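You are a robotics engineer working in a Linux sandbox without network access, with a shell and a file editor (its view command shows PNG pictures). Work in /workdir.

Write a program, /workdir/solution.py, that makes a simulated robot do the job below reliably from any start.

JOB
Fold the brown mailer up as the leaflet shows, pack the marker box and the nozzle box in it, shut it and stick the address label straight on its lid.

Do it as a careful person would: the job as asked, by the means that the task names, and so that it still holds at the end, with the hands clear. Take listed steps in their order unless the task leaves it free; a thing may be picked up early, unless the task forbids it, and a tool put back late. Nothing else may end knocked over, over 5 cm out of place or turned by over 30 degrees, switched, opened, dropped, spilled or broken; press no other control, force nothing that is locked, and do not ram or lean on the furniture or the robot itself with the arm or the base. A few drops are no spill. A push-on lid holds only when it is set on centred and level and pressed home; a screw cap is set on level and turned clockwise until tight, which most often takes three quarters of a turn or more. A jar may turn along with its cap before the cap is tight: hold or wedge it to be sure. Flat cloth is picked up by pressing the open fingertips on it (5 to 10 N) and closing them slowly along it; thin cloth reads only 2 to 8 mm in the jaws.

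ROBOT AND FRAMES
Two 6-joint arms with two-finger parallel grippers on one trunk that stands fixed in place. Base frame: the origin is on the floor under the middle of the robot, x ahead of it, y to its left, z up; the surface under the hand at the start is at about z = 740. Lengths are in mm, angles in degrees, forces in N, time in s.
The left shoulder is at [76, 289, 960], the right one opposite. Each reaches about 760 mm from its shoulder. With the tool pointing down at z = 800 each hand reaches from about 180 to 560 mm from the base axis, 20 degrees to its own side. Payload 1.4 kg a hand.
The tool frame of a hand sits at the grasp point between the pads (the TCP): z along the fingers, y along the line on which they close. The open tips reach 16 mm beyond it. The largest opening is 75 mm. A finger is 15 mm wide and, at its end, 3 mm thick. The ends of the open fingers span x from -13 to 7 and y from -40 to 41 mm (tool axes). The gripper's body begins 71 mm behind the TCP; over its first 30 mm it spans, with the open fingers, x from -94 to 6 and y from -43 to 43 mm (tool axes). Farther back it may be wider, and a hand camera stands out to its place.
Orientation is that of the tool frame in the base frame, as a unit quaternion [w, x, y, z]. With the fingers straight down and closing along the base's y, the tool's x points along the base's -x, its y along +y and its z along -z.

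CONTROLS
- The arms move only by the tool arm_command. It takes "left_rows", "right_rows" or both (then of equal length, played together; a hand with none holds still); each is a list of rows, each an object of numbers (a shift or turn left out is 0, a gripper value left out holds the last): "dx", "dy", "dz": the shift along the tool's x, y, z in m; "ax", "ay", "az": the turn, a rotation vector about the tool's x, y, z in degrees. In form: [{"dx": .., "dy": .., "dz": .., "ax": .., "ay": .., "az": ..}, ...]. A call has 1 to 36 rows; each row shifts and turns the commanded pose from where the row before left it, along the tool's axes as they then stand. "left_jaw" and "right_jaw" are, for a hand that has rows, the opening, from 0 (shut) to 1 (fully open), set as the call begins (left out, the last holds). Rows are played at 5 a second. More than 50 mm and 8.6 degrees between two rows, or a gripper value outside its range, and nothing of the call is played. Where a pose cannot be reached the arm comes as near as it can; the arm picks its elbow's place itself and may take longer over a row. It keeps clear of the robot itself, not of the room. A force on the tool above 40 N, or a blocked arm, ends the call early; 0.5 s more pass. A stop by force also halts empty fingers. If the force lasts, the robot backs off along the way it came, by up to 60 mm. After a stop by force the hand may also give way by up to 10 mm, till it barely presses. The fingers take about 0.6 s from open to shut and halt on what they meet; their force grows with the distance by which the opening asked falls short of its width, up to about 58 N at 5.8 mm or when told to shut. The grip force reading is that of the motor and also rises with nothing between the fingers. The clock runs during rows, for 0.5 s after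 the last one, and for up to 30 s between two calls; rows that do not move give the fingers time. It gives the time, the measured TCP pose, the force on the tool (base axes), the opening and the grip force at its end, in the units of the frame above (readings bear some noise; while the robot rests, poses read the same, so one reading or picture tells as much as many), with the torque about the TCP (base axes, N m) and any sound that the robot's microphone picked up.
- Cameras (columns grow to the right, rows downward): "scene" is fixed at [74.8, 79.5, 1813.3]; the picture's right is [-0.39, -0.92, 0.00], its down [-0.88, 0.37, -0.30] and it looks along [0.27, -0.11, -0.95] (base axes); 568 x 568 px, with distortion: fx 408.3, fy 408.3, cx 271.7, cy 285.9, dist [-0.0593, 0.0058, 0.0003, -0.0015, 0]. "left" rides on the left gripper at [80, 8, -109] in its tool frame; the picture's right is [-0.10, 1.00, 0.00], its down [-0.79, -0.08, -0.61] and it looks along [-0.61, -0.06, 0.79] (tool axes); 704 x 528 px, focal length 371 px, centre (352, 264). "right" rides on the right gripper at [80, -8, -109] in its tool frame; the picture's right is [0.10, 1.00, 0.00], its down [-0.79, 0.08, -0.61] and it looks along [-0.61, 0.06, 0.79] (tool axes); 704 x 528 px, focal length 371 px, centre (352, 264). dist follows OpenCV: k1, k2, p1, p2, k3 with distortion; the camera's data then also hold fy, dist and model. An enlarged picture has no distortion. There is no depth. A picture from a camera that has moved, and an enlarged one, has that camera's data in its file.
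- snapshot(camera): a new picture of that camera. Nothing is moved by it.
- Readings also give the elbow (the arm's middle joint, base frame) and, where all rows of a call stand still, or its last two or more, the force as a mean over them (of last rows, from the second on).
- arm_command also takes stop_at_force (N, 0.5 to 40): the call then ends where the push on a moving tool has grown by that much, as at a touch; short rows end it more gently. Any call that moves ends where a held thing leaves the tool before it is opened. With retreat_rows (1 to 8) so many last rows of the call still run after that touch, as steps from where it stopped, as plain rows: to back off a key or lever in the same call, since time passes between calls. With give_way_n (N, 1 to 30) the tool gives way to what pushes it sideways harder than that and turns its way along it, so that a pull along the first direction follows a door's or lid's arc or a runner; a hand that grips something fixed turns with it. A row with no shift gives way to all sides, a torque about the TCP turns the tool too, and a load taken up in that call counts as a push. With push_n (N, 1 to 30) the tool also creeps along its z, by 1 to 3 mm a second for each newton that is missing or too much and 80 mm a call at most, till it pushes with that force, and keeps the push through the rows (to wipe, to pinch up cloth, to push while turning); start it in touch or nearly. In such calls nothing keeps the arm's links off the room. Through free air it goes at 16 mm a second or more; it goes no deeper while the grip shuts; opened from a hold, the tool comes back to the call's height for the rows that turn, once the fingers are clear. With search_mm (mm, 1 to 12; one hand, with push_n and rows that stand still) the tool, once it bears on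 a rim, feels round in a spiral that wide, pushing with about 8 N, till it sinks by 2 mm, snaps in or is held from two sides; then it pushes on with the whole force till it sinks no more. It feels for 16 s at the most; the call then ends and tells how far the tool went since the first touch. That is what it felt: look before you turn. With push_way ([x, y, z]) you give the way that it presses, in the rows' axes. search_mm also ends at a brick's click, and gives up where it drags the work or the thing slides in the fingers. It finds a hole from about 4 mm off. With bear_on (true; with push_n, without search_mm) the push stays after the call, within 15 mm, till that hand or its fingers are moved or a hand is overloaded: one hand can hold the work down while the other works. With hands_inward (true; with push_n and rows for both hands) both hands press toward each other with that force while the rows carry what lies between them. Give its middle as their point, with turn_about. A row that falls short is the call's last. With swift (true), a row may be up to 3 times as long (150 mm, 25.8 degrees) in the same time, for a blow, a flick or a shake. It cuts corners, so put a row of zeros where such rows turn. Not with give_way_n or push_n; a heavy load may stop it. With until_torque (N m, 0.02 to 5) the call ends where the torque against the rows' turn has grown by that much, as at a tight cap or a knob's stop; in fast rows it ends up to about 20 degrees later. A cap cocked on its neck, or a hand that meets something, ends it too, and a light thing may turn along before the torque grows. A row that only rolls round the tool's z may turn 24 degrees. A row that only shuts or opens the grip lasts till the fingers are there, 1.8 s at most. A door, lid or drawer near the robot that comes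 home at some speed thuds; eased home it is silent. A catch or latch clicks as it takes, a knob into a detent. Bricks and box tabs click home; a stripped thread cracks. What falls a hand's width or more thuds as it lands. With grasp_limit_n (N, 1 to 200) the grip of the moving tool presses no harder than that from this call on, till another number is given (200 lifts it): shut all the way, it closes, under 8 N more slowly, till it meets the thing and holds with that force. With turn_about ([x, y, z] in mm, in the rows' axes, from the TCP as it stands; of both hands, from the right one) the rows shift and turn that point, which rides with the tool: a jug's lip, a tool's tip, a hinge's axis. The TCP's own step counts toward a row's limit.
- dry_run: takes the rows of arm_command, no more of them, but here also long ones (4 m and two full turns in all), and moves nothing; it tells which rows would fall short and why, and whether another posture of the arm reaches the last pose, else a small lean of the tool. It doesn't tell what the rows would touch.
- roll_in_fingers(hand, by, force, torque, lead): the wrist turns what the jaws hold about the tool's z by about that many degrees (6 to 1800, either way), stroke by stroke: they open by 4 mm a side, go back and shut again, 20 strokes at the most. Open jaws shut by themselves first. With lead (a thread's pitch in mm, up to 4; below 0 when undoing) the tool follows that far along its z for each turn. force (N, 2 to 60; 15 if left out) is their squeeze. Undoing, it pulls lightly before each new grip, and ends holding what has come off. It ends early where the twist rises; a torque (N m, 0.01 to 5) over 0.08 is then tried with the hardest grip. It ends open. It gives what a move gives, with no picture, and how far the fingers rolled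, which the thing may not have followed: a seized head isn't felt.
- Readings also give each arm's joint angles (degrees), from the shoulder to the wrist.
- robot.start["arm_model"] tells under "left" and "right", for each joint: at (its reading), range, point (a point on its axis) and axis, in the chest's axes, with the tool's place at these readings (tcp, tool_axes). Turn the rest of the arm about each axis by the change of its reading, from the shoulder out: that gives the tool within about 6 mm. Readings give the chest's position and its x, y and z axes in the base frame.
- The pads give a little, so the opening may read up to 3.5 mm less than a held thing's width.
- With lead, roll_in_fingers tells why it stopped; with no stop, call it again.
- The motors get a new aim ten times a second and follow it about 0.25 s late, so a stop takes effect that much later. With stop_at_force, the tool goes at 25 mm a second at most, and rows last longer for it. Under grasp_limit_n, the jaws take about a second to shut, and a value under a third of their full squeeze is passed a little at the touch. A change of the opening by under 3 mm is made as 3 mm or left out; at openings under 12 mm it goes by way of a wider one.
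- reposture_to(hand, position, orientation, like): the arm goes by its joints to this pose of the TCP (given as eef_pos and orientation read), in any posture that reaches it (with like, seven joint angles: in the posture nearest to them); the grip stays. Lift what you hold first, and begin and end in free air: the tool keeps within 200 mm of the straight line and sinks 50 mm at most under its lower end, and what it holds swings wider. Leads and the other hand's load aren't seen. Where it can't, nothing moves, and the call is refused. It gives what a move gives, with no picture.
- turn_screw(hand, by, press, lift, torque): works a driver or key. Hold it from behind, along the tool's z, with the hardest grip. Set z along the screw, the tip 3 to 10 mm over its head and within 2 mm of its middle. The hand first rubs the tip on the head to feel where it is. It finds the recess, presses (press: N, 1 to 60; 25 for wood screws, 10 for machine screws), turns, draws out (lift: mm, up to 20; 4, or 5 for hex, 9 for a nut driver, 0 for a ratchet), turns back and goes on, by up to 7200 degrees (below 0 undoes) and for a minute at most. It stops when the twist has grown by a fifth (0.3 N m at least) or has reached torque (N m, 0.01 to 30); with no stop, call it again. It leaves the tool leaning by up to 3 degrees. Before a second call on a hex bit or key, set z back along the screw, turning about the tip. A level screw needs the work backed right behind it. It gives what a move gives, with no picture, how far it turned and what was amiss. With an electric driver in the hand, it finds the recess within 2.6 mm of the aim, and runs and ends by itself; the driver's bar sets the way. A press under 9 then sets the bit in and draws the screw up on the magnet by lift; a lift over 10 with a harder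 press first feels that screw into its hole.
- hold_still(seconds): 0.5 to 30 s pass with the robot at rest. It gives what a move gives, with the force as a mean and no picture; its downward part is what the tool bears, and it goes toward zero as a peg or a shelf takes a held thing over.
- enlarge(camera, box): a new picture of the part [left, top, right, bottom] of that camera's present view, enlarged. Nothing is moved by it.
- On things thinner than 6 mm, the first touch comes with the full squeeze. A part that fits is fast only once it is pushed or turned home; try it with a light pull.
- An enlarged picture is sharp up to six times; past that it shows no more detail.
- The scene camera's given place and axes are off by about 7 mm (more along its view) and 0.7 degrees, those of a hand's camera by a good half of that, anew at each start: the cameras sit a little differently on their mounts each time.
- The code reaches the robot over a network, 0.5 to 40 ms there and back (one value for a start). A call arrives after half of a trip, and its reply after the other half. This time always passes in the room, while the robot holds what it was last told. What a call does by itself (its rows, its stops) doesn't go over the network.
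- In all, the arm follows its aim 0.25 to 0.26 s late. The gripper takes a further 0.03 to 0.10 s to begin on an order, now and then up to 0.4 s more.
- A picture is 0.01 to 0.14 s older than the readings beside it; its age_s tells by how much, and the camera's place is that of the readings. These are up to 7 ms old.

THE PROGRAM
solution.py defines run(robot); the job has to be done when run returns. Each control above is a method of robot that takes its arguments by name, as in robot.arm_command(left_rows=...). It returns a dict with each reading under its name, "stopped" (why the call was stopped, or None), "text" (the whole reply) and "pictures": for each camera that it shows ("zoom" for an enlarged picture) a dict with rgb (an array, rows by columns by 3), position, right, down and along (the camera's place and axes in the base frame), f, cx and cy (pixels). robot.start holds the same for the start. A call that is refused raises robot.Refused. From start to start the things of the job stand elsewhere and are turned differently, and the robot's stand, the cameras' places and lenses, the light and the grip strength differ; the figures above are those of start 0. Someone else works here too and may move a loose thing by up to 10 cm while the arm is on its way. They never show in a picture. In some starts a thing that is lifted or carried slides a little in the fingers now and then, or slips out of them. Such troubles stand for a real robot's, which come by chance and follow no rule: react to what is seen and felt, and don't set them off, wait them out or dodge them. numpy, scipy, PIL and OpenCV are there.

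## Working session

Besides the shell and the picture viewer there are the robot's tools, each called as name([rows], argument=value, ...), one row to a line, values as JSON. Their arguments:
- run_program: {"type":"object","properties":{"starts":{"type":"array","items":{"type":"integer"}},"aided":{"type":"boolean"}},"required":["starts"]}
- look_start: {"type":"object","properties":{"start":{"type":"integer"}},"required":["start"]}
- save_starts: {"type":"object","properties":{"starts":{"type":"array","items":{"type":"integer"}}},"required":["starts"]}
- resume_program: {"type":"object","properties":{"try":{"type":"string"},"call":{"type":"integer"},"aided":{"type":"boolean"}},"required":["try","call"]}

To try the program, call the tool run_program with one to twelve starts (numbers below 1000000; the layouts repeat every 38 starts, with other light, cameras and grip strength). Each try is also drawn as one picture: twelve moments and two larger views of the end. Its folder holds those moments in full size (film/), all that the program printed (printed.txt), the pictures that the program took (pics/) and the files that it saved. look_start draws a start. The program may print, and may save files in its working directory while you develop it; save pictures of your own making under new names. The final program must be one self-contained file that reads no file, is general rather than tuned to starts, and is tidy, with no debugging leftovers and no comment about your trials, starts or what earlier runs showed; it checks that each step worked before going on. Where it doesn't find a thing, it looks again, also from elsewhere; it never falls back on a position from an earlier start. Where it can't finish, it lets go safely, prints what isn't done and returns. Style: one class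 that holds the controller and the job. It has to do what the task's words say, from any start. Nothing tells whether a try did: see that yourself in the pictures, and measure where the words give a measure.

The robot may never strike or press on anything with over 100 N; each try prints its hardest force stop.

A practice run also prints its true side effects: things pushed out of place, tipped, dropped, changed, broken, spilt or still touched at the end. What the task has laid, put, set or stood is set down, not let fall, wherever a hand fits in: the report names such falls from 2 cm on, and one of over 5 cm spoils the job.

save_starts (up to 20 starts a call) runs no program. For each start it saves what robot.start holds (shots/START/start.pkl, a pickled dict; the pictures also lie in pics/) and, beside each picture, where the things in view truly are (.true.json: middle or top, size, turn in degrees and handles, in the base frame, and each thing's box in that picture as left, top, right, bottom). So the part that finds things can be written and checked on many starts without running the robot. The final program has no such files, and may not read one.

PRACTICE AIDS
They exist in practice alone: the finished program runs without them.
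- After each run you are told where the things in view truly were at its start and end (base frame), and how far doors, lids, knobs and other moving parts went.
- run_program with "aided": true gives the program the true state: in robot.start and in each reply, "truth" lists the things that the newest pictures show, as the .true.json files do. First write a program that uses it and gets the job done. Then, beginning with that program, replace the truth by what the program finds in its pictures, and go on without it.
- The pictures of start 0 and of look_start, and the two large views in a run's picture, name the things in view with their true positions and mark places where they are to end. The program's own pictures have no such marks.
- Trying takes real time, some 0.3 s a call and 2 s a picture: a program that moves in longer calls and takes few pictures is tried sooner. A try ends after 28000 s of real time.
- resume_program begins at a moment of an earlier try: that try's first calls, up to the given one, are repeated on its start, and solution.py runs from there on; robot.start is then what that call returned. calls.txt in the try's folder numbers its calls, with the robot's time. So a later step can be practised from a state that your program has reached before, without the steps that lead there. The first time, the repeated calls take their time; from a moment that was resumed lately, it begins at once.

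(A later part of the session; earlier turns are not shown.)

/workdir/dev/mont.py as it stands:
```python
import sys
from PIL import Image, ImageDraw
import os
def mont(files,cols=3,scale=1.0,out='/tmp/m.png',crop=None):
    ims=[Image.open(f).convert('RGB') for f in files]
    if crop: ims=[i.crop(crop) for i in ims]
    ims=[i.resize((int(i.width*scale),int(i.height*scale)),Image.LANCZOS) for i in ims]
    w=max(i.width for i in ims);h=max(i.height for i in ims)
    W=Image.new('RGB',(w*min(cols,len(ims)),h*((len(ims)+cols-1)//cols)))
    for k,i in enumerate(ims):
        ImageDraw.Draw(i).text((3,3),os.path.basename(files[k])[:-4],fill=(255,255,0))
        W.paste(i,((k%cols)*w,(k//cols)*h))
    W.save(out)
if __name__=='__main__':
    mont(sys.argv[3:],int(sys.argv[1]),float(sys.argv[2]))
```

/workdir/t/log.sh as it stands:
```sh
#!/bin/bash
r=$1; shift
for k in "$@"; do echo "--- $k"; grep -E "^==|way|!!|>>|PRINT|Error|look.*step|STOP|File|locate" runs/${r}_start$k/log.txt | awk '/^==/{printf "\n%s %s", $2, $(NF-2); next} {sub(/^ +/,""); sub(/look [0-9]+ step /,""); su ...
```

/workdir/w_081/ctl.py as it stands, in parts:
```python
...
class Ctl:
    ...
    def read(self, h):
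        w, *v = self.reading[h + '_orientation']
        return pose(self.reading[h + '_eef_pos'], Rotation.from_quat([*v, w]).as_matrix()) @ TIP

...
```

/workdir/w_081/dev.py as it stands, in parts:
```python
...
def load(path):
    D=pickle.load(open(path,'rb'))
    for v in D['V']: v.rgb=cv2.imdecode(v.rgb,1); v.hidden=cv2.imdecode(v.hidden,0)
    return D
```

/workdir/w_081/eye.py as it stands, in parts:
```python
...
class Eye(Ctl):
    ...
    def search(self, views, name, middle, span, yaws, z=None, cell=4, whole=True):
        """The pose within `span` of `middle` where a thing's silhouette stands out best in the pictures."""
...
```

```bash
cd /workdir; cat w/geo.py | sed -n 1,308p
```

```text
import copy
import re
from collections import Counter
from itertools import islice, product
from types import SimpleNamespace

import cv2
import numpy as np
from scipy.ndimage import map_coordinates
from scipy.spatial.transform import Rotation

X, Y, Z = np.eye(3)
O = np.zeros(3)
FREE = np.zeros(6)                               # no force and no moment
HANDS = ('left', 'right')
SIDE = {'left': -1, 'right': 1}
OTHER = {'left': 'right', 'right': 'left'}
TABLE = 740.
MID = 1.4                                        # half the card's thickness
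STIFF = np.array([80, 80, 80, 10, 10, 10.])      # joint stiffness, N m / rad
DEAD = np.array([.39, .75, .55, .38, .38, .36])  # how far the joints lag by friction and play, degrees
PLAY = np.array([.15, 0, 0, 0, 0, 0])            # the part of that lag which the readings do not show
LEAD = 11.5, 115                                 # an arm counts as blocked if a joint, or its tool, is led by much more
HOME = np.array([0, 30, 90, 40, 90, 0.])


# ---- geometry (mm, degrees)

def unit(v):
    v = np.asarray(v, float)
    return v / np.linalg.norm(v, axis=-1, keepdims=True)


def rot(v):
    """Rotation matrix of a rotation vector."""
    return cv2.Rodrigues(np.radians(np.asarray(v, float)))[0]


def rotvec(R):
    return np.degrees(Rotation.from_matrix(R).as_rotvec())


def pose(p, R=np.eye(3)):
    M = np.eye(4)
    M[:3, :3], M[:3, 3] = R, p
    return M


def nudge(d):
    """The pose of a shift d[:3] and a turn d[3:6]."""
    return pose(d[:3], rot(d[3:6]))


def flat(x, y, yaw, z=TABLE):
    return pose([x, y, z], rot(Z * yaw))


def yaw_of(M):
    return np.degrees(np.arctan2(M[1, 0], M[0, 0]))


def inv(M):
    return pose(-M[:3, 3] @ M[:3, :3], M[:3, :3].T)


def put(M, P):
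    """Points P of the frame M, in that frame's parent."""
    return np.asarray(P, float) @ M[:3, :3].T + M[:3, 3]


def between(A, B, t):
    return pose(A[:3, 3] + (B[:3, 3] - A[:3, 3]) * t, A[:3, :3] @ rot(t * rotvec(A[:3, :3].T @ B[:3, :3])))


def gap(A, B):
    return np.linalg.norm(A[:3, 3] - B[:3, 3]), np.linalg.norm(rotvec(A[:3, :3].T @ B[:3, :3]))


def frame(z, x):
    z = unit(z)
    x = unit(x - z * (x @ z))
    return np.c_[x, np.cross(z, x), z]


def tilt(camera, *leans):
    """Fingers down with the camera toward `camera`, then swung (toward, degrees) by each lean in turn."""
    R = frame(-Z, camera)
    for toward, degrees in leans:
        R = rot(unit(np.cross(-Z, toward)) * degrees) @ R
    return R


def heading(degrees):
    return rot(Z * degrees) @ X


def swung(u, angle, along, inward=0.):
    """A vector in a flap that points along u when flat and is raised by `angle`."""
    c, s = np.cos(np.radians(angle)), np.sin(np.radians(angle))
    return along * (u * c + Z * s) + inward * (Z * c - u * s)


def box_gap(centres, radii, box):
    """Least distance from spheres (last axis) to a box given as (pose, half sizes)."""
    M, half = box
    d = np.abs((centres - M[:3, 3]) @ M[:3, :3]) - half
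    return (np.linalg.norm(np.maximum(d, 0), axis=-1) + np.minimum(d.max(-1), 0) - radii).min(-1)


# ---- an arm; its tool frame is taken at the fingertips

TIP = pose([0, 0, 16.])
FINGER_ENDS = np.array([[5.7, -39.5, -1.3], [5.7, 39.5, -1.3]])
FINGERS = slice(13, 29)                          # among the spheres of bulk()
PLATFORM = pose([0, 0, 820]), np.array([160, 440, 74])


def arm_of(model, chest):
    used = [0, 1, 3, 4, 5, 6]
    points = put(chest, np.array(model['point'])[used])
    axes = unit(model['axis'][:2] + model['axis'][3:]) @ chest[:3, :3].T
    U, _, V = np.linalg.svd(np.array(model['tool_axes']).T)
    twists = np.zeros((6, 4, 4))
    for W, p, a in zip(twists, points, axes):
        W[:3, :3], W[:3, 3] = np.cross(np.eye(3), a), np.cross(p, a)
    return SimpleNamespace(zero=np.array(model['at'])[used], range=np.array(model['range'])[used], points=points,
                           axes=axes, twists=twists, tool=chest @ pose(model['tcp'], U @ V) @ TIP)


def chain(arm, q):
    """Tool pose, and a point and the direction of each joint's axis; q may hold many postures."""
    a = np.radians(q - arm.zero)[..., None, None]
    M = np.eye(4) + np.sin(a) * arm.twists + (1 - np.cos(a)) * (arm.twists @ arm.twists)
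    for i in range(1, 6):
        M[..., i, :, :] = M[..., i - 1, :, :] @ M[..., i, :, :]
    R = M[..., :3, :3]
    return M[..., 5, :, :] @ arm.tool, (R @ arm.points[..., None])[..., 0] + M[..., :3, 3], (R @ arm.axes[..., None])[..., 0]


def fk(arm, q):
    return chain(arm, q)[0]


def ik(arm, G, q, margin=4):
    """The posture nearest to q for the tool pose G, and how far it falls short."""
    weight = np.array([1, 1, 1, 3, 3, 3.])
    for _ in range(50):
        M, P, A = chain(arm, q)
        e = np.r_[G[:3, 3] - M[:3, 3], rotvec(G[:3, :3] @ M[:3, :3].T)] * weight
        if np.abs(e).max() < .03:
            break
        J = np.r_[np.radians(np.cross(A, M[:3, 3] - P)).T, A.T] * weight[:, None]
        step = np.linalg.solve(J.T @ J + .1 * np.eye(6), J.T @ e)
        last, q = q, np.clip(q + step * min(1, 20 / np.abs(step).max()), arm.range[:, 0] + margin, arm.range[:, 1] - margin)
        if np.abs(q - last).max() < 1e-3:
            break
    return q, np.linalg.norm(e)


def yielding(arm, q, load):
    """How far the soft joints give way under a force and moment (N, N mm) at the fingertips, and that as a share of LEAD."""
    M, P, A = chain(arm, q)
    levers = np.cross(A, M[:3, 3] - P)
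    give = (levers @ load[:3] + A @ load[3:]) / 1000 / STIFF
    return np.degrees(give), max(np.degrees(np.abs(give).max()) / LEAD[0], np.linalg.norm(give @ levers) / LEAD[1])


def bulk(arm, q, jaw):
    """Centres and radii of spheres that fill the hand, the wrist, the forearm and the upper arm."""
    M, P, A = chain(arm, q)
    wide = max(33, jaw / 2 + 17)
    hand = [(x, y, -92, 16) for x in (-78, -44, -10) for y in (-wide, 0, wide)]
    hand += [(-44, 0, -130, 33), (-44, 0, -170, 35), (85, 0, -133, 22), (45, 0, -115, 12)]
    finger = ((0, 1, -6, 6), (-6, 2, -20, 9), (-2, 4, -38, 8), (-23, 4, -38, 8),
              (-5, 9, -58, 11), (-26, 9, -58, 11), (-45, 9, -58, 11), (-70, 12, -70, 13))
    hand = np.array(hand + [(x, g * (jaw / 2 + y), z, r) for g in (-1, 1) for x, y, z, r in finger], float)
    shoulder, elbow, wrist = P[..., 1:2, :], P[..., 2:3, :], P[..., 3:4, :]
    motor = A[..., 4:5, :] * np.sign(arm.axes[4] @ (arm.points[4] - arm.points[5]))
    steps = np.linspace(0, 1, 5)[:, None]
    centres = [hand[:, :3] @ np.swapaxes(M[..., :3, :3], -1, -2) + M[..., None, :3, 3], P[..., 4:5, :] + motor * np.array([[12], [40]]),
               wrist + (elbow - wrist) * steps, elbow + (shoulder - elbow) * steps[1:4]]
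    return np.concatenate(centres, -2), np.r_[hand[:, 3], 36, 36, 45, 40, 40, 45, 50, 45, 40, 40]


# ---- the things

def slab(outline, low, high, step=5):
    """A flat body: its corners, its bounding box, and points along its lower and upper rim with their directions."""
    corners = np.array([[(x, y, z) for x, y in outline] for z in (low, high)], float)
    sides = np.roll(corners[0], -1, 0) - corners[0]
    counts = (np.linalg.norm(sides, axis=1) / step).astype(int)
    rim = np.array([a + side * (i + .5) / n for a, side, n in zip(corners[0], sides, counts) for i in range(n)])
    least, most = corners.min((0, 1)), corners.max((0, 1))
    return SimpleNamespace(corners=corners.reshape(-1, 3), centre=pose((least + most) / 2), half=(most - least) / 2,
                           rim=np.array([rim, rim + (high - low) * Z]), along=np.repeat(unit(sides), counts, 0))


def block(x, y, z, step=4):
    return slab([(x / 2, -y / 2), (x / 2, y / 2), (-x / 2, y / 2), (-x / 2, -y / 2)], -z / 2, z / 2, step)


def blank():
    """The mailer's panels. X runs to the right and Y toward the lid, from the middle of the bottom's underside."""
    def panel(parent, hinge, out, outline):
        return SimpleNamespace(parent=parent, out=out, hinge=out * hinge + MID * Z, **vars(slab(outline, 0, 2 * MID)))

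    def whole(half):
        return half + [(-x, y) for x, y in half[::-1]]

    panels = {'bottom': panel(None, 0, X, whole([(93.2, -56.4), (93.2, 56.4)])),
              'front wall': panel('bottom', 56.4, -Y, whole([(3, -111), (9, -115), (12, -121.2), (89.9, -121.2), (89.9, -56.4)])),
              'back wall': panel('bottom', 56.4, Y, whole([(89.9, 56.4), (89.9, 121.5)])),
              'lid': panel('back wall', 121.5, Y, whole([(82.3, 121.5), (82.3, 231)])),
              'tuck flap': panel('lid', 231, Y, whole([(77.5, 231), (77.5, 272), (75.5, 280), (72, 285), (65, 290), (57, 291)]))}
    ear = [(89.9, 59.5), (138, 59.5), (142, 64), (142, 103), (117, 117.5), (89.9, 119)]
    inner = [(228, 17), (230.7, 21), (230.7, 38), (228, 42), (228, 51), (165.1, 53.7)]
    sides = {'front ear': ('front wall', 89.9, [(x, -y) for x, y in ear]),
             'back ear': ('back wall', 89.9, ear),
             'outer wall': ('bottom', 93.2, [(93.2, -57.3), (158.3, -57.3), (158.3, 57.3), (93.2, 57.3)]),
             'wall top': ('outer wall', 158.3, [(158.3, -54), (165.1, -53.7), (165.1, 53.7), (158.3, 54)]),
             'inner wall': ('wall top', 165.1, inner + [(x, -y) for x, y in inner[::-1]]),
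             'wing': ('lid', 82.3, [(82.3, 125), (96, 128), (108, 135), (120, 146), (129, 157), (138, 171), (138, 205), (82.3, 225.5)])}
    for side, g in SIDE.items():
        for name, (parent, hinge, outline) in sides.items():
            parent = f'{side} {parent}' if parent in sides else parent
            panels[f'{side} {name}'] = panel(parent, hinge, g * X, [(g * x, y) for x, y in outline])
    return panels


PANELS = blank()
SPOT = np.array([22, 0, 66.5])                   # where the label goes, in the mailer's frame
BOXES = ('marker box', 'nozzle box')
# Each other thing: the height of its frame, and its bodies in that frame.
SHAPES = {'marker box': (TABLE + 18, [(np.eye(4), block(135, 48, 20))]),
          'nozzle box': (TABLE + 18, [(np.eye(4), block(75, 46, 20))]),
          'board': (TABLE + 4, [(np.eye(4), block(220, 170, 8))]),
          'label': (TABLE + 75, [(np.eye(4), block(50, 85, .2, 2))]),
          'feeder': (TABLE + 75, [(pose([0, 41, -38]), block(120, 118, 74))]),
          'leaflet': (TABLE, [(pose([0, 80, 133], rot(X * 59)), block(420, 310, 4, 12)), (pose([0, 95, 2]), block(420, 190, 4, 12))])}


def folded(M, angles):
    """The frame of each panel, for a mailer at M with these hinge angles."""
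    frames = {None: M}
    for name, panel in PANELS.items():
        R = rot(np.array([panel.out[1], -panel.out[0], 0]) * angles.get(name, 0))
        frames[name] = frames[panel.parent] @ pose(panel.hinge - R @ panel.hinge, R)
    del frames[None]
    return frames


def bodies(name, M, angles=None):
    """The (frame, slab) pairs that make up a thing at M."""
    if name == 'mailer':
        return [(F, PANELS[n]) for n, F in folded(M, angles).items()]
    return [(M @ F, body) for F, body in SHAPES[name][1]]


def corners_of(parts):
    return np.concatenate([put(F, body.corners) for F, body in parts])


def rims_of(parts):
    return np.concatenate([put(F, body.rim) for F, body in parts], 1)


# ---- pictures

def project(view, P):
    """Pixels of points, and pixels per mm at each."""
    Q = (P - view.C[:3, 3]) @ view.C[:3, :3]
    scale = view.f / np.maximum(Q[..., 2], 10)
    return Q[..., :2] * scale[..., None] + view.centre, scale


def sample(image, u, outside=0):
    return map_coordinates(image, [u[..., 1], u[..., 0]], order=1, cval=outside)


def silhouette(shape, parts, pixels):
    mask = np.zeros(shape, 'u1')
    for F, body in parts:
        hull = cv2.convexHull((np.clip(pixels(put(F, body.corners)), -2e4, 2e4) * 8).round().astype('i4'))
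        cv2.fillConvexPoly(mask, hull, 1, shift=3)
    return mask


def likeness(rgb, name, scale=0):
    """How much each pixel looks like the thing: about 1 on it, 0 round it. A box's black end counts if the pixels per mm are given."""
    r, g, b = cv2.GaussianBlur(rgb.astype('f4'), (0, 0), .8).transpose(2, 0, 1)
    light, pale = r + g + b + 40, np.minimum(np.minimum(r, g), b) - 90
    red, yellow = (r - g) / light, (g - b) / light
    if name in ('mailer', 'board'):
        return np.clip(np.minimum(red + yellow, 4 * yellow + .06) / .16, -.6, 1.25)
    if name == 'label':
        return np.clip(pale / 110, -.3, 1.3)
    if name == 'leaflet':
        return np.clip(pale / 50, 0, 1) * np.clip(np.minimum(2.2 - red / .022, 1.2 + red / .012), 0, 1)
    orange = np.min([(red + yellow - .21) / .07, (red - .07) / .04, (yellow - .06) / .06, (r - b - 70) / 30], 0)
    colour = orange if name == 'marker box' else (-red - .07) / .07
    if not scale:
        return np.clip(colour, 0, 1)

    def closed(image, size):
        return cv2.morphologyEx(image, cv2.MORPH_CLOSE, np.ones((int(size * min(scale, 4)) | 1,) * 2, 'u1'))

    black = np.minimum((.85 - light / closed(light, 32)) / .22, (.13 - red - yellow) / .05)
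    return closed(np.clip(np.maximum(colour, black), 0, 1), 11)
```

```bash
cd /workdir; t/log.sh 081 97 | head -12 | cut -c1-330; python - <<'E'
import pickle,glob
for n in sorted(int(f.split('/')[-1][:-4]) for f in glob.glob('/workdir/runs/081_start97/ov/*.pkl')):
    D=pickle.load(open(f'/workdir/runs/081_start97/ov/{n}.pkl','rb')); t=D['truth']
    print(n,D['tag'],{k:round(v['now']) for k,v in t.items() if 'now' in v and ('ear' in k or k in('front wall','back wall'))})
E
python dev/mont.py 1 1 runs/081_start97/ov/491.jpg runs/081_start97/ov/587.jpg
```

```text
--- 97

98 t=192 | way drag (380,-150,-81) right -50 | sr mv28 M(368,-126,-79) err (3,2,-0.5) 0.98/222 
117 t=216 | way drag (395,-150,-80) right -50 | sr mv23 M(378,-139,-77) err (3,2,-0.5) 0.99/223 
136 t=237 | way drag (380,-165,-78) right -50 | sr mv14 M(379,-151,-77) err (3,1,-1.0) 0.99/240 
153 t=254 | way back_ear right | sr mv2 M(378,-151,-77) err (3,1,-1.0) 1.00/245 1.00/244 rbe 85/83 lbe 0/?
204 t=332 | way back_ear left | sr mv2 M(378,-151,-77) err (3,1,-1.0) 1.00/253 1.00/253  lbe 84/?
250 t=408 | way carry (425,-90,-115) right right back ear [-0. -1. -0.] 10 | sr mv2 M(423,-90,-115) err (1,3,-1.0) 1.00/250 
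267 t=453 | way prise left 10 44 | sr mv5 M(425,-94,-116) err (1,3,-0.5) 0.98/208 0.98/209 fw 31/34
308 t=518 | way front_wall right | sr mv7 M(427,-96,-114) err (1,3,-0.7) 1.00/215 1.00/215 fw 84/81
337 t=575 | way carry (380,-90,-95) right front wall [1. 0. 0.] 10 | slr mv3 M(378,-92,-94) err (2,1,-0.8) 0.94/285 
357 t=601 | way front_ear right right | slr mv1 M(378,-91,-95) err (1,1,0.1) 0.96/265 0.96/272 rfe 84/85 fw 81/81
5 discover {'right front ear': 0, 'right back ear': 0, 'front wall': 0}
48 discover {'right front ear': 0, 'right back ear': 0, 'front wall': 0, 'back wall': 0, 'left front ear': 0, 'left back ear': 0}
97 discover {'right front ear': 0, 'right back ear': 0, 'front wall': 0, 'back wall': 0, 'left front ear': 0, 'left back ear': 0}
102 hold {'front wall': 0, 'back wall': 0, 'right front ear': 0, 'left front ear': 0, 'right back ear': 0, 'left back ear': 0}
115 step {'right front ear': 0, 'right back ear': 0, 'front wall': 0, 'back wall': 0, 'left front ear': 0}
121 hold {'front wall': 0, 'back wall': 0, 'right front ear': 0, 'right back ear': 0, 'left front ear': 0, 'left back ear': 0}
135 step {'right front ear': 0, 'front wall': 0, 'right back ear': 0, 'back wall': 0, 'left front ear': 0}
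139 hold {'front wall': 0, 'back wall': 0, 'right front ear': 0, 'right back ear': 0, 'left front ear': 0, 'left back ear': 0}
152 step {'right front ear': 0, 'front wall': 0, 'right back ear': 0, 'back wall': 0, 'left front ear': 0}
158 hold {'right back ear': 0, 'back wall': 0, 'left back ear': 0, 'front wall': 0}
167 peel {'back wall': 0, 'right back ear': 0, 'left back ear': 0, 'front wall': 0}
184 fold {'back wall': 0, 'right back ear': 22, 'left back ear': 0, 'front wall': 0}
203 step {'right front ear': 0, 'front wall': 0, 'right back ear': 83, 'back wall': 0, 'left front ear': 0}
209 hold {'left back ear': 0, 'back wall': 0, 'right back ear': 83, 'front wall': 0}
215 peel {'back wall': 0, 'left back ear': 0, 'right back ear': 83, 'front wall': 0}
232 fold {'back wall': 0, 'left back ear': 26, 'right back ear': 83, 'front wall': 0}
249 step {'right front ear': 0, 'front wall': 0, 'right back ear': 83, 'back wall': 0, 'left front ear': 0}
253 take {'right back ear': 83, 'back wall': 0, 'right front ear': 0, 'left back ear': 82, 'front wall': 0}
266 step {'right back ear': 83, 'right front ear': 0, 'back wall': 0, 'front wall': 0}
272 take {'right back ear': 83, 'front wall': 0, 'left front ear': 0, 'back wall': 0, 'right front ear': 0}
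292 hold {'front wall': 2, 'left front ear': 0, 'back wall': 3, 'right back ear': 83, 'right front ear': 0, 'left back ear': 82}
307 step {'right front ear': 0, 'right back ear': 83, 'front wall': 35, 'back wall': 0}
313 hold {'right front ear': 0, 'back wall': 0, 'left back ear': 82, 'front wall': 35, 'right back ear': 83, 'left front ear': 0}
318 fold {'back wall': 0, 'right front ear': 0, 'left back ear': 82, 'front wall': 35, 'right back ear': 83, 'left front ear': 0}
336 step {'right front ear': -1, 'right back ear': 83, 'front wall': 81, 'back wall': 0}
340 take {'right front ear': -1, 'front wall': 81, 'right back ear': 83, 'left front ear': -1, 'back wall': 0, 'left back ear': 82}
356 step {'right front ear': -1, 'right back ear': 83, 'front wall': 82}
361 hold {'left front ear': -1, 'left back ear': 82, 'front wall': 82, 'back wall': 0}
370 front_ear {'right front ear': -1, 'left front ear': -1, 'left back ear': 82, 'front wall': 81, 'right back ear': 83}
387 step {'right front ear': 86, 'right back ear': 83, 'front wall': 82}
392 hold {'right front ear': 86, 'right back ear': 83, 'front wall': 82, 'back wall': 0, 'left back ear': 82}
400 front_ear {'left front ear': -1, 'right front ear': 86, 'right back ear': 83, 'front wall': 82, 'left back ear': 82}
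418 step {'right front ear': 86, 'right back ear': 83, 'front wall': 82}
423 hold {'left front ear': 86, 'front wall': 82, 'left back ear': 82, 'back wall': 0, 'right front ear': 86, 'right back ear': 83}
431 swing {'left front ear': 86, 'front wall': 82, 'right back ear': 83, 'back wall': 0, 'left back ear': 82, 'right front ear': 86}
445 back_wall {'left front ear': 86, 'front wall': 82, 'right back ear': 83, 'right front ear': 86, 'left back ear': 82, 'back wall': 22}
449 swing {'left front ear': 86, 'front wall': 82, 'right back ear': 83, 'left back ear': 82, 'back wall': 22, 'right front ear': 86}
461 back_wall {'left front ear': 86, 'front wall': 82, 'right back ear': 83, 'left back ear': 82, 'right front ear': 86, 'back wall': 34}
465 swing {'left front ear': 86, 'front wall': 82, 'right back ear': 83, 'left back ear': 82, 'back wall': 34, 'right front ear': 86}
478 back_wall {'left front ear': 86, 'front wall': 82, 'right back ear': 83, 'left back ear': 82, 'back wall': 41, 'right front ear': 86}
486 step {'right front ear': 86, 'right back ear': 83, 'front wall': 82, 'back wall': 41}
491 swing {'right back ear': 83, 'right front ear': 86, 'back wall': 41, 'front wall': 82, 'left back ear': 82}
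587 step {'right front ear': 85, 'right back ear': 83, 'front wall': 82, 'back wall': 44}
592 swing {'right back ear': 83, 'right front ear': 85, 'back wall': 44, 'front wall': 82, 'left back ear': 71}
680 step {'right front ear': 85, 'right back ear': 83, 'front wall': 81, 'back wall': 44}
685 swing {'right back ear': 83, 'right front ear': 85, 'back wall': 44, 'front wall': 81, 'left back ear': 78}
778 step {'right front ear': 85, 'right back ear': 83, 'front wall': 82}
```

View /tmp/m.png

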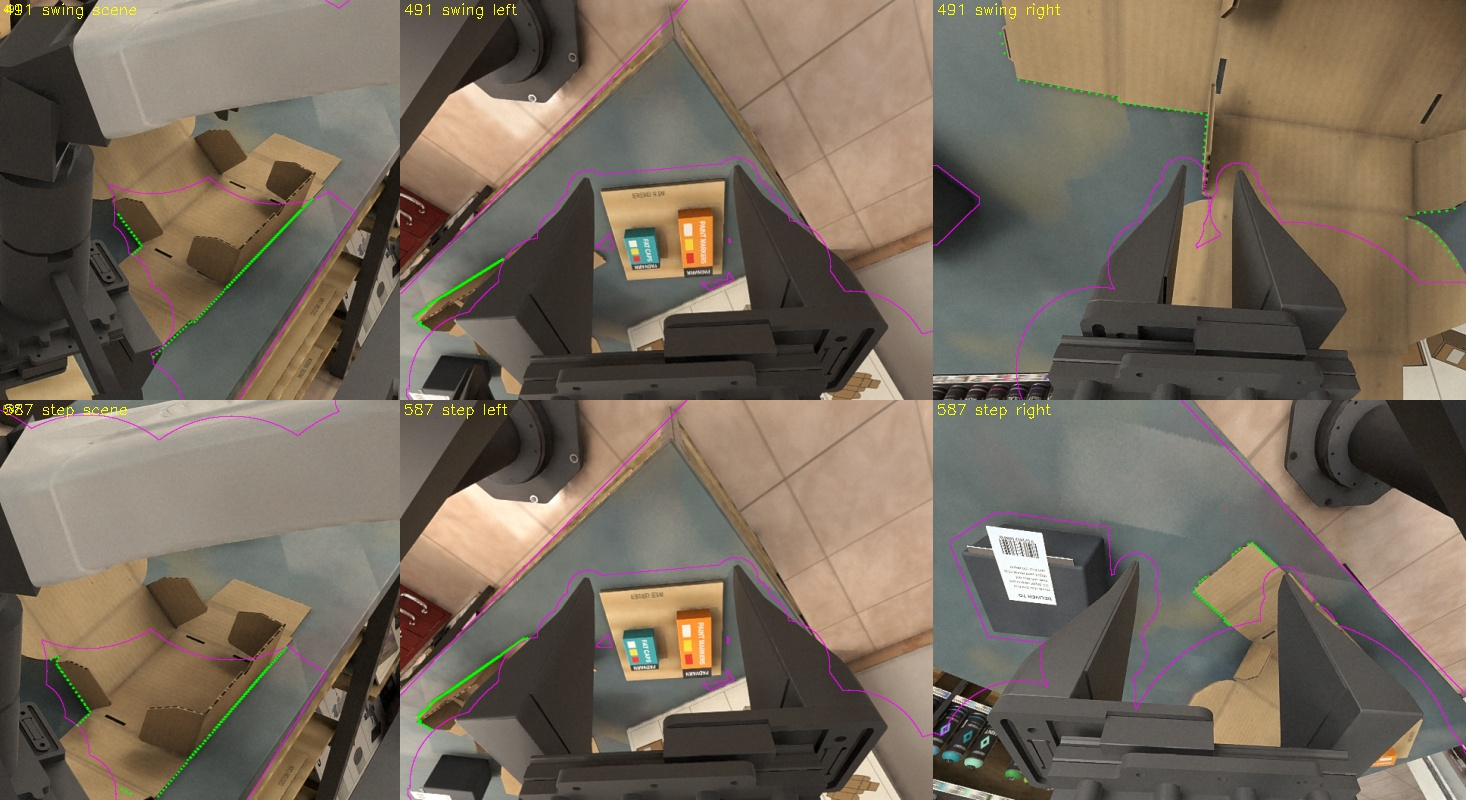

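```bash
cd /workdir; for d in runs/081_* runs/076_*; do python - $d <<'E'
import sys,re
L=open(sys.argv[1]+'/log.txt').read().split('\n'); out=[]
for i,l in enumerate(L):
    if 'way side_wall' in l:
        seg=[]; 
        for m in L[i+1:]:
            if m.startswith('=='): break
            seg.append(m)
        H=[m for m in seg if re.search(r' (heave|bear) \d+',m)]
        f=lambda m:re.search(r'lag \[(.*?)\]',m)[1].split()
        h=[m for m in H if 'heave' in m]; b=[m for m in H if 'bear' in m]
        if len(h)<7: continue
        M=[re.search(r'M\(.*?\) err \(.*?\)',m)[0] for m in seg if 'look' in m and re.search(r'M\(.*?\) err \(.*?\)',m)][:1]
        print(sys.argv[1][5:],l.split()[2][0],*M,'OK' if any('click,' in m or 'heard: click' in m for m in seg) else 'FAIL',*['('+','.join('%d'%round(float(x)) for x in f(m))+')' for m in (h[0],h[1],h[2],h[5],h[6])],'n',sum('latch' in m for m in seg)//2)
E
done
```

```text
081_start107 l M(408,-91,-95) err (-1,1,0.0) OK (2,0,1) (8,1,4) (-3,-8,-7) (-5,-5,-7) (1,0,2) n 3
081_start107 r M(393,-1,-90) err (0,0,0.4) OK (0,3,0) (-2,-2,-1) (4,-10,-11) (6,-6,-7) (-1,-1,0) n 1
081_start112 l M(396,0,-91) err (-0,-0,-0.0) OK (0,2,0) (6,3,1) (-3,-8,-9) (-4,-3,-5) (-3,0,-1) n 2
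081_start112 r M(397,60,-89) err (-0,0,0.2) OK (-1,1,1) (-3,-2,1) (4,-9,-10) (6,-7,-10) (-1,0,2) n 10
081_start77 l M(422,-15,-90) err (-0,1,0.8) OK (-1,2,0) (8,3,4) (-5,-6,-7) (-4,-3,-5) (-1,2,0) n 3
081_start77 r M(425,-12,-91) err (0,1,0.1) OK (0,2,0) (-3,-2,0) (4,-6,-6) (5,-3,-5) (-1,2,2) n 1
081_start78 l M(395,-166,-95) err (1,0,0.1) OK (2,2,1) (8,4,6) (-5,-4,-7) (-8,-3,-6) (-3,-2,-3) n 2
081_start78 r M(396,-32,-84) err (1,1,-0.2) OK (0,1,0) (-3,-3,1) (2,-8,-6) (4,-7,-5) (0,0,2) n 1
081_start82 l M(395,-120,-95) err (0,0,0.6) OK (1,1,1) (8,2,3) (-1,-6,-6) (-4,-5,-7) (-1,1,0) n 2
081_start82 r M(402,-117,-99) err (0,-1,0.6) OK (-1,2,0) (-3,-1,0) (1,-7,-7) (4,-3,-2) (-1,1,0) n 5
081_start86 l M(393,0,-90) err (0,-1,0.6) OK (2,3,0) (8,3,1) (-2,-5,-8) (-4,-2,-5) (-1,-1,-4) n 3
081_start86 r M(394,31,-90) err (-1,-1,-0.3) OK (-1,3,2) (-3,-3,-1) (4,-6,-9) (6,-4,-7) (1,-1,0) n 2
081_start89 l M(394,46,-90) err (-2,0,0.8) OK (0,3,2) (7,2,4) (-1,-6,-8) (-3,-2,-3) (-2,-2,0) n 2
081_start89 r M(408,45,-70) err (-2,-0,-0.2) OK (-1,2,1) (-3,-1,1) (2,-7,-8) (4,-3,-4) (0,1,2) n 2
081_start93 l M(382,-60,-89) err (-1,-0,0.5) OK (2,2,0) (8,4,2) (-2,-7,-9) (-4,-4,-8) (-3,-3,-5) n 2
081_start93 r M(395,-1,-90) err (-1,-1,0.4) OK (0,2,1) (-4,-1,0) (3,-8,-8) (6,-4,-5) (0,-1,0) n 2
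081_start97 l M(377,-91,-95) err (0,-0,-0.6) FAIL (3,3,3) (9,0,4) (-6,-3,-6) (-7,-2,-6) (6,12,17) n 20
081_start97 l M(361,-93,-87) err (1,0,-0.5) FAIL (0,4,1) (0,0,-1) (-9,-3,-8) (-9,-3,-7) (6,11,12) n 20
```

```bash
cd /workdir; python dev/mont.py 1 1 runs/081_start77/ov/643.jpg runs/081_start77/ov/667.jpg; ls runs/081_start77/film
```

```text
00_0s.png
01_41s.png
02_82s.png
03_153s.png
04_223s.png
05_314s.png
06_441s.png
07_608s.png
08_793s.png
09_986s.png
10_1158s.png
11_1349s.png
```

View /tmp/m.png

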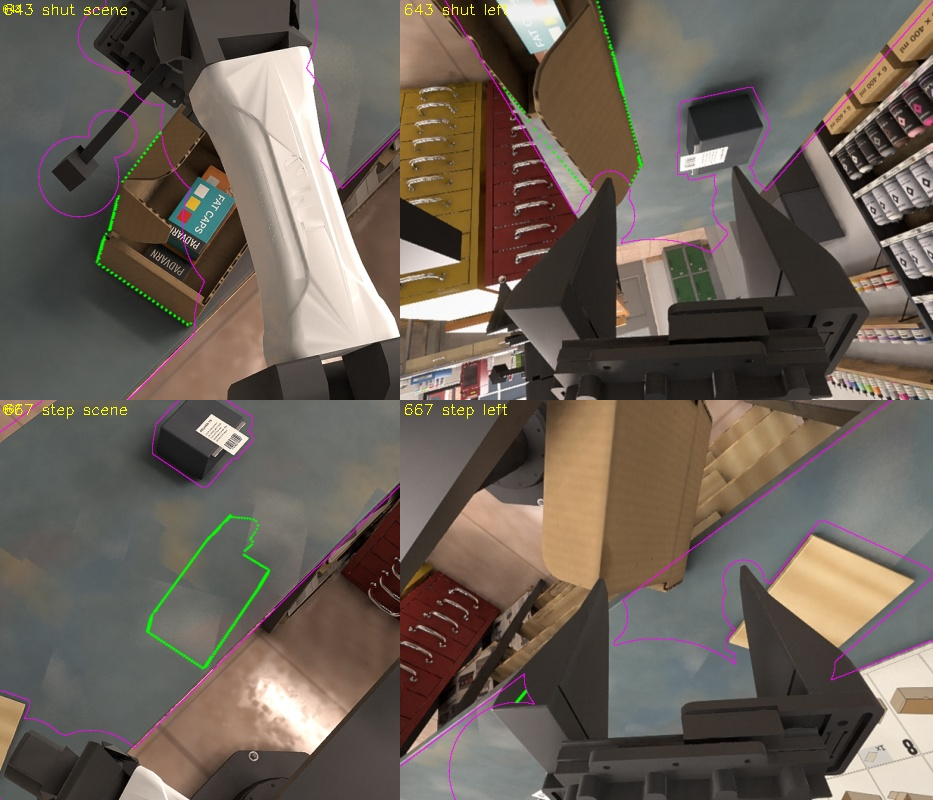

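```bash
cd /workdir; for d in runs/081_* runs/076_*; do python - $d <<'E'
import sys,re
L=open(sys.argv[1]+'/log.txt').read().split('\n'); out=[]
for i,l in enumerate(L):
    if 'way shut' in l:
        seg=[]; 
        for m in L[i+1:]:
            if m.startswith('=='): break
            seg.append(m)
        h=[m for m in seg if re.search(r' shut \d+',m)]
        f=lambda m:re.search(r'lag \[(.*?)\]',m)[1].split()
        M=[re.search(r'moved \d+ M\(.*?\)',m)[0] for m in seg if 'look' in m and re.search(r'M\(.*?\) err \(.*?\)',m)]
        prev=[m for m in L[:i] if 'look' in m and 'step' in m and 'wing' in m][-1]
        print(sys.argv[1][5:],l.split()[2][0],M[0][8:],M[1][6:],*re.findall(r'(?:[lr]wing|tf) \d+/\S+',prev)); print('     ',*['('+','.join('%d'%round(float(x)) for x in f(m))+')' for m in h[1:]])
E
done
```

```text
081_start107 r M(400,-17,-76) 27 M(382,-25,-80) rwing 91/90 tf 39/39 lwing 92/91
      (-2,1,0) (-2,0,-3) (-2,-2,-5) (-2,7,1) (-4,5,7) (-3,-4,-1) (-2,-7,-9) (-2,-6,-8) (-1,-5,-2) (-2,-4,0) (-2,-7,-2) (-2,-10,-3) (-5,1,6)
081_start112 l M(396,28,-75) 31 M(373,25,-70) lwing 90/89 tf 40/38 rwing 96/?
      (0,1,0) (-1,4,-1) (0,0,-1) (0,8,4) (2,7,8) (1,-4,0) (0,-6,-5) (0,-5,-4) (-1,-5,1) (-2,-4,2) (-3,-6,0) (-3,-9,0) (1,1,6)
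081_start77 l M(444,-27,-80) 7 M(448,-26,-79) lwing 91/90 rwing 90/89 tf 40/?
      (0,-2,-1) (1,0,-3) (2,-2,-6) (2,8,6) (5,10,12) (4,-2,2) (3,-7,-8) (2,-8,-11) (0,-15,-13) (-6,-15,-13) (9,-15,-10) (0,-13,-10)
081_start78 r M(393,-29,-84) 32 M(371,-37,-88) rwing 92/90 lwing 89/89 tf 40/?
      (1,2,-1) (1,5,0) (0,1,0) (0,10,2) (-1,10,5) (-1,2,2) (0,-2,-4) (0,1,0) (1,0,3) (1,-3,2) (1,-2,0) (0,-2,4) (-2,6,6)
081_start82 r M(395,-14,-75) 26 M(377,-22,-79) rwing 93/92 tf 44/38 lwing 92/?
      (0,-2,-1) (0,2,-1) (0,-1,-2) (0,7,0) (-1,7,7) (-1,-3,1) (0,-6,-6) (0,-3,-5) (0,-1,3) (0,-2,1) (1,-5,1) (1,-4,2) (-2,2,7)
081_start86 r M(393,25,-74) 30 M(373,16,-78) lwing 92/90 rwing 93/91 tf 40/38
      (1,-1,-2) (1,1,-2) (1,-2,-3) (0,9,2) (0,7,8) (0,-5,0) (0,-8,-10) (0,-8,-12) (1,-5,-2) (2,-3,1) (1,-6,-1) (1,-7,0) (-2,2,7)
081_start89 r M(426,-73,-79) 30 M(405,-79,-83) rwing 92/89 lwing 91/90 tf 40/?
      (0,2,-1) (0,4,0) (0,0,-2) (-1,11,2) (-1,8,7) (-1,-2,0) (0,-6,-8) (0,-5,-9) (0,-2,0) (0,0,1) (0,-2,-1) (0,-4,-1) (-4,7,7)
081_start93 r M(402,3,-86) 32 M(379,-3,-90) lwing 91/88 rwing 83/80 tf 40/?
      (-1,-1,-2) (-1,5,1) (-2,-1,0) (-2,11,0) (-2,9,6) (-2,-3,-3) (0,-22,-22) (-1,-10,-13) (-1,-5,-3) (-1,-2,-1) (-2,-6,-4) (-2,-7,-2) (-6,5,7)
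076_start38 r M(428,-74,-79) 83 M(379,-116,-88) rwing 93/91 tf 40/39 lwing 87/?
      (2,1,-3) (0,-3,-5) (0,-5,-7) (0,6,1) (-1,6,8) (0,-6,-2) (1,-11,-12) (2,-15,-12) (2,-22,-15) (3,-28,-19) (5,-29,-16) (3,-29,-13) (1,-37,-16)
076_start38 r M(430,-72,-78) 11 M(422,-76,-79) tf 91/79 lwing 88/87 rwing 91/90
      (1,-1,-2) (-1,-2,4) (0,-6,0) (-1,6,4) (-4,11,13) (-3,0,3) (-2,-6,-5) (-3,-4,-1) (-1,-5,1) (-2,-6,0) (-1,-7,1) (-1,-8,1) (-4,-1,7)
076_start42 r M(426,-73,-80) 26 M(408,-81,-83) lwing 88/93 rwing 93/89 tf 43/?
      (0,0,-3) (0,-1,-4) (0,-1,-4) (-1,7,-1) (-3,8,6) (-2,-3,-1) (-2,-6,-10) (-2,-2,-6) (-1,-2,-1) (0,-1,0) (-2,-3,0) (-1,-6,-1) (-6,7,7)
076_start48 r M(429,-72,-79) 29 M(440,-66,-87) lwing 89/87 tf 40/39 rwing 94/92
      (1,1,-2) (0,0,-3) (0,-1,-5) (0,11,2) (-1,8,8) (0,-3,-1) (1,-9,-11) (1,-8,-10) (2,-17,-14) (2,-22,-16) (2,-27,-18) (2,-28,-17) (1,-40,-14)
076_start48 r M(379,-119,-90) 13 M(370,-123,-92) tf 88/78 lwing 87/87 rwing 96/91
      (-1,0,2) (-2,0,2) (-2,1,-2) (-1,18,6) (-4,17,13) (-4,4,3) (-3,-1,-2) (-4,2,4) (-3,-4,1) (-3,1,4) (-2,0,4) (-2,-1,3) (-4,6,7)
076_start48 r M(379,-119,-90) 13 M(370,-123,-92) tf 88/78 lwing 87/87 rwing 96/91
      (-1,0,2) (-2,0,2) (-2,1,-2) (-1,18,6) (-4,17,13) (-4,4,3) (-3,-1,-2) (-4,2,4) (-3,-4,1) (-3,1,4) (-2,0,4) (-2,-1,3) (-4,6,7)
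076_start57 r M(386,61,-86) 27 M(366,56,-89) lwing 88/87 tf 43/38 rwing 91/?
      (1,-2,-3) (0,0,-3) (0,-2,-4) (0,6,2) (-2,8,7) (-1,-3,1) (0,-7,-7) (0,-5,-8) (0,-3,0) (0,-2,1) (1,-6,0) (1,-6,-1) (-4,2,7)
076_start73 r M(388,62,-88) 36 M(360,58,-91) lwing 88/87 tf 41/39 rwing 88/?
      (0,-1,-2) (-1,3,-2) (-2,-1,-2) (-2,9,3) (-2,7,8) (-2,-3,3) (-1,-6,-5) (-1,-4,-7) (0,-4,1) (0,-4,1) (0,-6,0) (1,-8,-2) (-4,1,6)
```

```bash
cd /workdir; cat t/st.py; cat t/plan.py; cat w/stub.py | head -60; grep -h "robot's body\|would meet" runs/07*/log.txt runs/06*/log.txt 2>/dev/null | cut -c1-170 | head; grep -l "robot's body" runs/*/printed.txt runs/*/*.txt 2>/dev/null | sort -u | head
```

```text
import sys,glob; sys.path.insert(0,'/workdir/t')
from why import *
np.set_printoptions(precision=0,suppress=True,linewidth=170)
def st(run,n=None):
    N=sorted(int(f.split('/')[-1][:-4]) for f in glob.glob(f'/workdir/runs/{run}/st/*.pkl')); n=n or N[-1]
    s=J.__new__(J); s.__dict__=pickle.load(open(f'/workdir/runs/{run}/st/{n}.pkl','rb')); s.log=[]; s.reading={'left_width':75,'right_width':75}; return s
def show(s):
    print(np.array(s.table),{n:(*map(int,M[:2,3]),round(yaw_of(M))) for n,M in s.where.items()})
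    pts=rims_of(bodies('mailer',np.eye(4),s.angles))[0,::2]; print(' here',round(s.room(s.M,pts)))
    name,h,ways=next(s.steps())
    for w in ways: print(' ',w,why(s,s.M,*w))
if __name__=='__main__':
    for a in sys.argv[1:]: print(a); show(st(*a.split('/')))
import sys,json; sys.path.insert(0,'/workdir/w')
from stub import *
from job import *
def truth(i):
    D={}
    for c in ('scene','left','right'):
        for t in json.load(open(f'/workdir/shots/{i}/pics/000_{c}.true.json'))['things']: D[t['name']]=t
    return D
class J(Job):
    def look(s,*a): return 0
    def locate(s,*a): pass
    def inspect(s,*a): pass
    def settle(s,*a): pass
    def expect(s,f,t):
        if 'place' in t or 'way' in t: super().expect(f,t)
    def joints(s,h): return s.goal[h] if hasattr(s,'log') else super().joints(h)
    def play(s,h,p,**k): s.sent[h]=p[-1]; s.reading={**s.reading,h+'_width':max(s.jaw[h],2)}
    def call(s,*a,**k): pass
    def arrange(s,ways,*t):
        w=super().arrange(ways,*t); mv=w[0] in('carry','drag'); k=0 if mv else ways.index(w)
        s.log.append('[%s %s %d,%d,%d]'%(w[0][0]+w[2][0],''.join(x[0] for x in w[3].split())+str(w[5]) if w[0]=='carry' else w[3],*w[1][:2,3],round(yaw_of(w[1]))) if mv else ''.join(x[0] for x in w[0].split('_'))+(str(k) if k else '')+(str(w[3][1:]).replace(' ','') if w[0]=='pack' and any(w[3][2:]) else '')); return w
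    def step(s,name,hinges,ways):
        import io,contextlib
        o=io.StringIO()
        with contextlib.redirect_stdout(o): a=super().step(name,hinges,ways)
        if o.getvalue(): raise RuntimeError(o.getvalue().strip())
        return a
def setup(k):
    r=Stub(k); s=J(r); s.log=[]; T=truth(k); W=pickle.load(open(f'/tmp/ov{k}.pkl','rb'))[1]
    f=lambda n,dy,z: flat(*T[n]['centre'][:2],T[n]['yaw']+dy,z)
    s.where={'mailer':f('brown mailer',0,740)}; m=s.M[:2,3]
    s.where['leaflet']=W.get('leaflet',flat(m[0]+200,m[1]+370,-90))
    for n in BOXES: s.where[n]=f(n,90,758)
    s.where['board']=between(*(s.where[n] for n in BOXES),.5); s.where['board'][2,3]=744
    s.where['label']=s.where['feeder']=f('address label',0,815) if 'address label' in T else flat(380,-400,-90,815)
    s.table=(min(pickle.load(open('/workdir/t/edges.pkl','rb'))[k][0],m[0]-104),1100)
    for h in HANDS: s.park(h)
    return s
if __name__=='__main__':
  for k in map(int,sys.argv[1:]):
    t=time.time(); s=setup(k); o='(%d,%d,%d)'%(*s.M[:2,3],yaw_of(s.M))
    try: s.work()
    except RuntimeError as e: s.log.append(f'FAIL {e}')
    print(k,o,' '.join(s.log),'%.0fs'%(time.time()-t),flush=True)
import sys,runpy,time; sys.path.insert(0,'/workdir/w')
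from dev import *
from ctl import *
class Stub:
    class Refused(Exception): pass
    def __init__(s,k):
        s.start=pickle.load(open(f'/workdir/shots/{k}/start.pkl','rb')); s.r=dict(s.start); s.job=None
    def sync(s,j):
        s.job=j; s.q=dict(j.goal); s.report(); j.reading=s.r
    def report(s):
        s.r=dict(s.r); s.r['text']='time\nheard: click, click'; s.r['stopped']=None
        for h in HANDS:
            F=fk(s.job.arm[h],s.q[h]+PLAY*s.job.way[h])@inv(TIP); s.r[h+'_eef_pos']=F[:3,3]; s.r[h+'_orientation']=np.roll(Rotation.from_matrix(F[:3,:3]).as_quat(),1); s.r[h+'_joint angles']=np.insert(s.q[h],2,0)
        return s.r
    def arm_command(s,**k):
        j=s.job
        for h in HANDS:
            if h+'_jaw' in k: s.r[h+'_width']=max(getattr(s,'width',2.3),75*k[h+'_jaw'])
            for w in k.get(h+'_rows',[]):
                assert np.linalg.norm([w['dx'],w['dy'],w['dz']])<=.05 and np.linalg.norm([w['ax'],w['ay'],w['az']])<=8.6
            if h+'_rows' in k: s.q[h]=j.goal[h]
        return s.report()
    def hold_still(s,**k): return s.r
    def reposture_to(s,**k): return s.r
class Ghost:
    """mixin: no pictures; records least clearances"""
    def look(s,*a): return 0
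    def settle(s,*a): pass
    def follow(s,h,path,**k):
        q=np.array([p[0] for p in path]); C,R=s.spheres(h,q,s.jaw[h]); g=OTHER[h]; D,S=s.spheres(g,s.goal[g],s.jaw[g])
        low={'arms':(np.linalg.norm(C[...,None,:]-D,axis=-1)-S-R[:,None]).min(),'plat':box_gap(C,R,PLATFORM).min()}
        for n in s.where:
            if n in('feeder','leaflet','board'): low[n]=min(box_gap(C,R,(F@b.centre,b.half)).min() for F,b in s.parts(n))
        low['palm']=min(box_gap(C[:,:13],R[:13],(F@b.centre,b.half)).min()+5 for F,b in s.parts('mailer'))
        qq=np.array([p[0]+yielding(s.arm[h],*p) for p in path]); C2,R2=s.spheres(h,qq,s.jaw[h]); low['cmd']=box_gap(C2,R2,PLATFORM).min()
        rg=s.arm[h].range; low['joint']=5*min((qq-rg[:,0]).min(),(rg[:,1]-qq).min())
        f=sys._getframe(2)
        for n,v in low.items():
            if v<s.low.get(n,(1e9,))[0]: s.low[n]=(round(v),f.f_code.co_name,f.f_lineno,h[0])
        s.swept.append(put(inv(s.M),C.reshape(-1,3)).reshape(C.shape))
        if s.fast:
            s.goal[h],s.load[h]=path[-1]; s.sent[h]=s.goal[h]; s.robot.q[h]=s.goal[h]; s.reading=s.robot.report(); return
        return super().follow(h,path,**k)
    def play(s,h,p,**k):
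        if not s.fast: return super().play(h,p,**k)
        s.robot.r[h+'_width']=max(getattr(s.robot,'width',2.3),s.jaw[h]); s.reading=s.robot.report()
    def route(s,h,end,jaw):
        if not s.fast: return super().route(h,end,jaw)
        s.goal[h]=end; return np.array([end,end])
def ghost(cls,k=35,fast=True):
    r=Stub(k); s=type('G',(Ghost,cls),{})(r); s.low={}; s.swept=[]; s.fast=fast; r.sync(s); return s
  >> 75 right hand out of reach, approached as far as the arm can: row 15 (row 15: the arm would meet the other arm; short by 3.0 mm and 1.0 degrees)
  >> 76 right hand out of reach, approached as far as the arm can: row 1 (row 1: the arm would meet the other arm; short by 6.0 mm and 1.0 degrees)
  >> 133 left hand out of reach, approached as far as the arm can: row 1 (row 1: the arm would meet the robot's body; short by 5.0 mm and 1.0 degrees)
runs/010_start5/printed.txt
runs/017_start35/printed.txt
runs/042_start35/printed.txt
runs/063_start0/log.txt
runs/081_start108/log.txt
```

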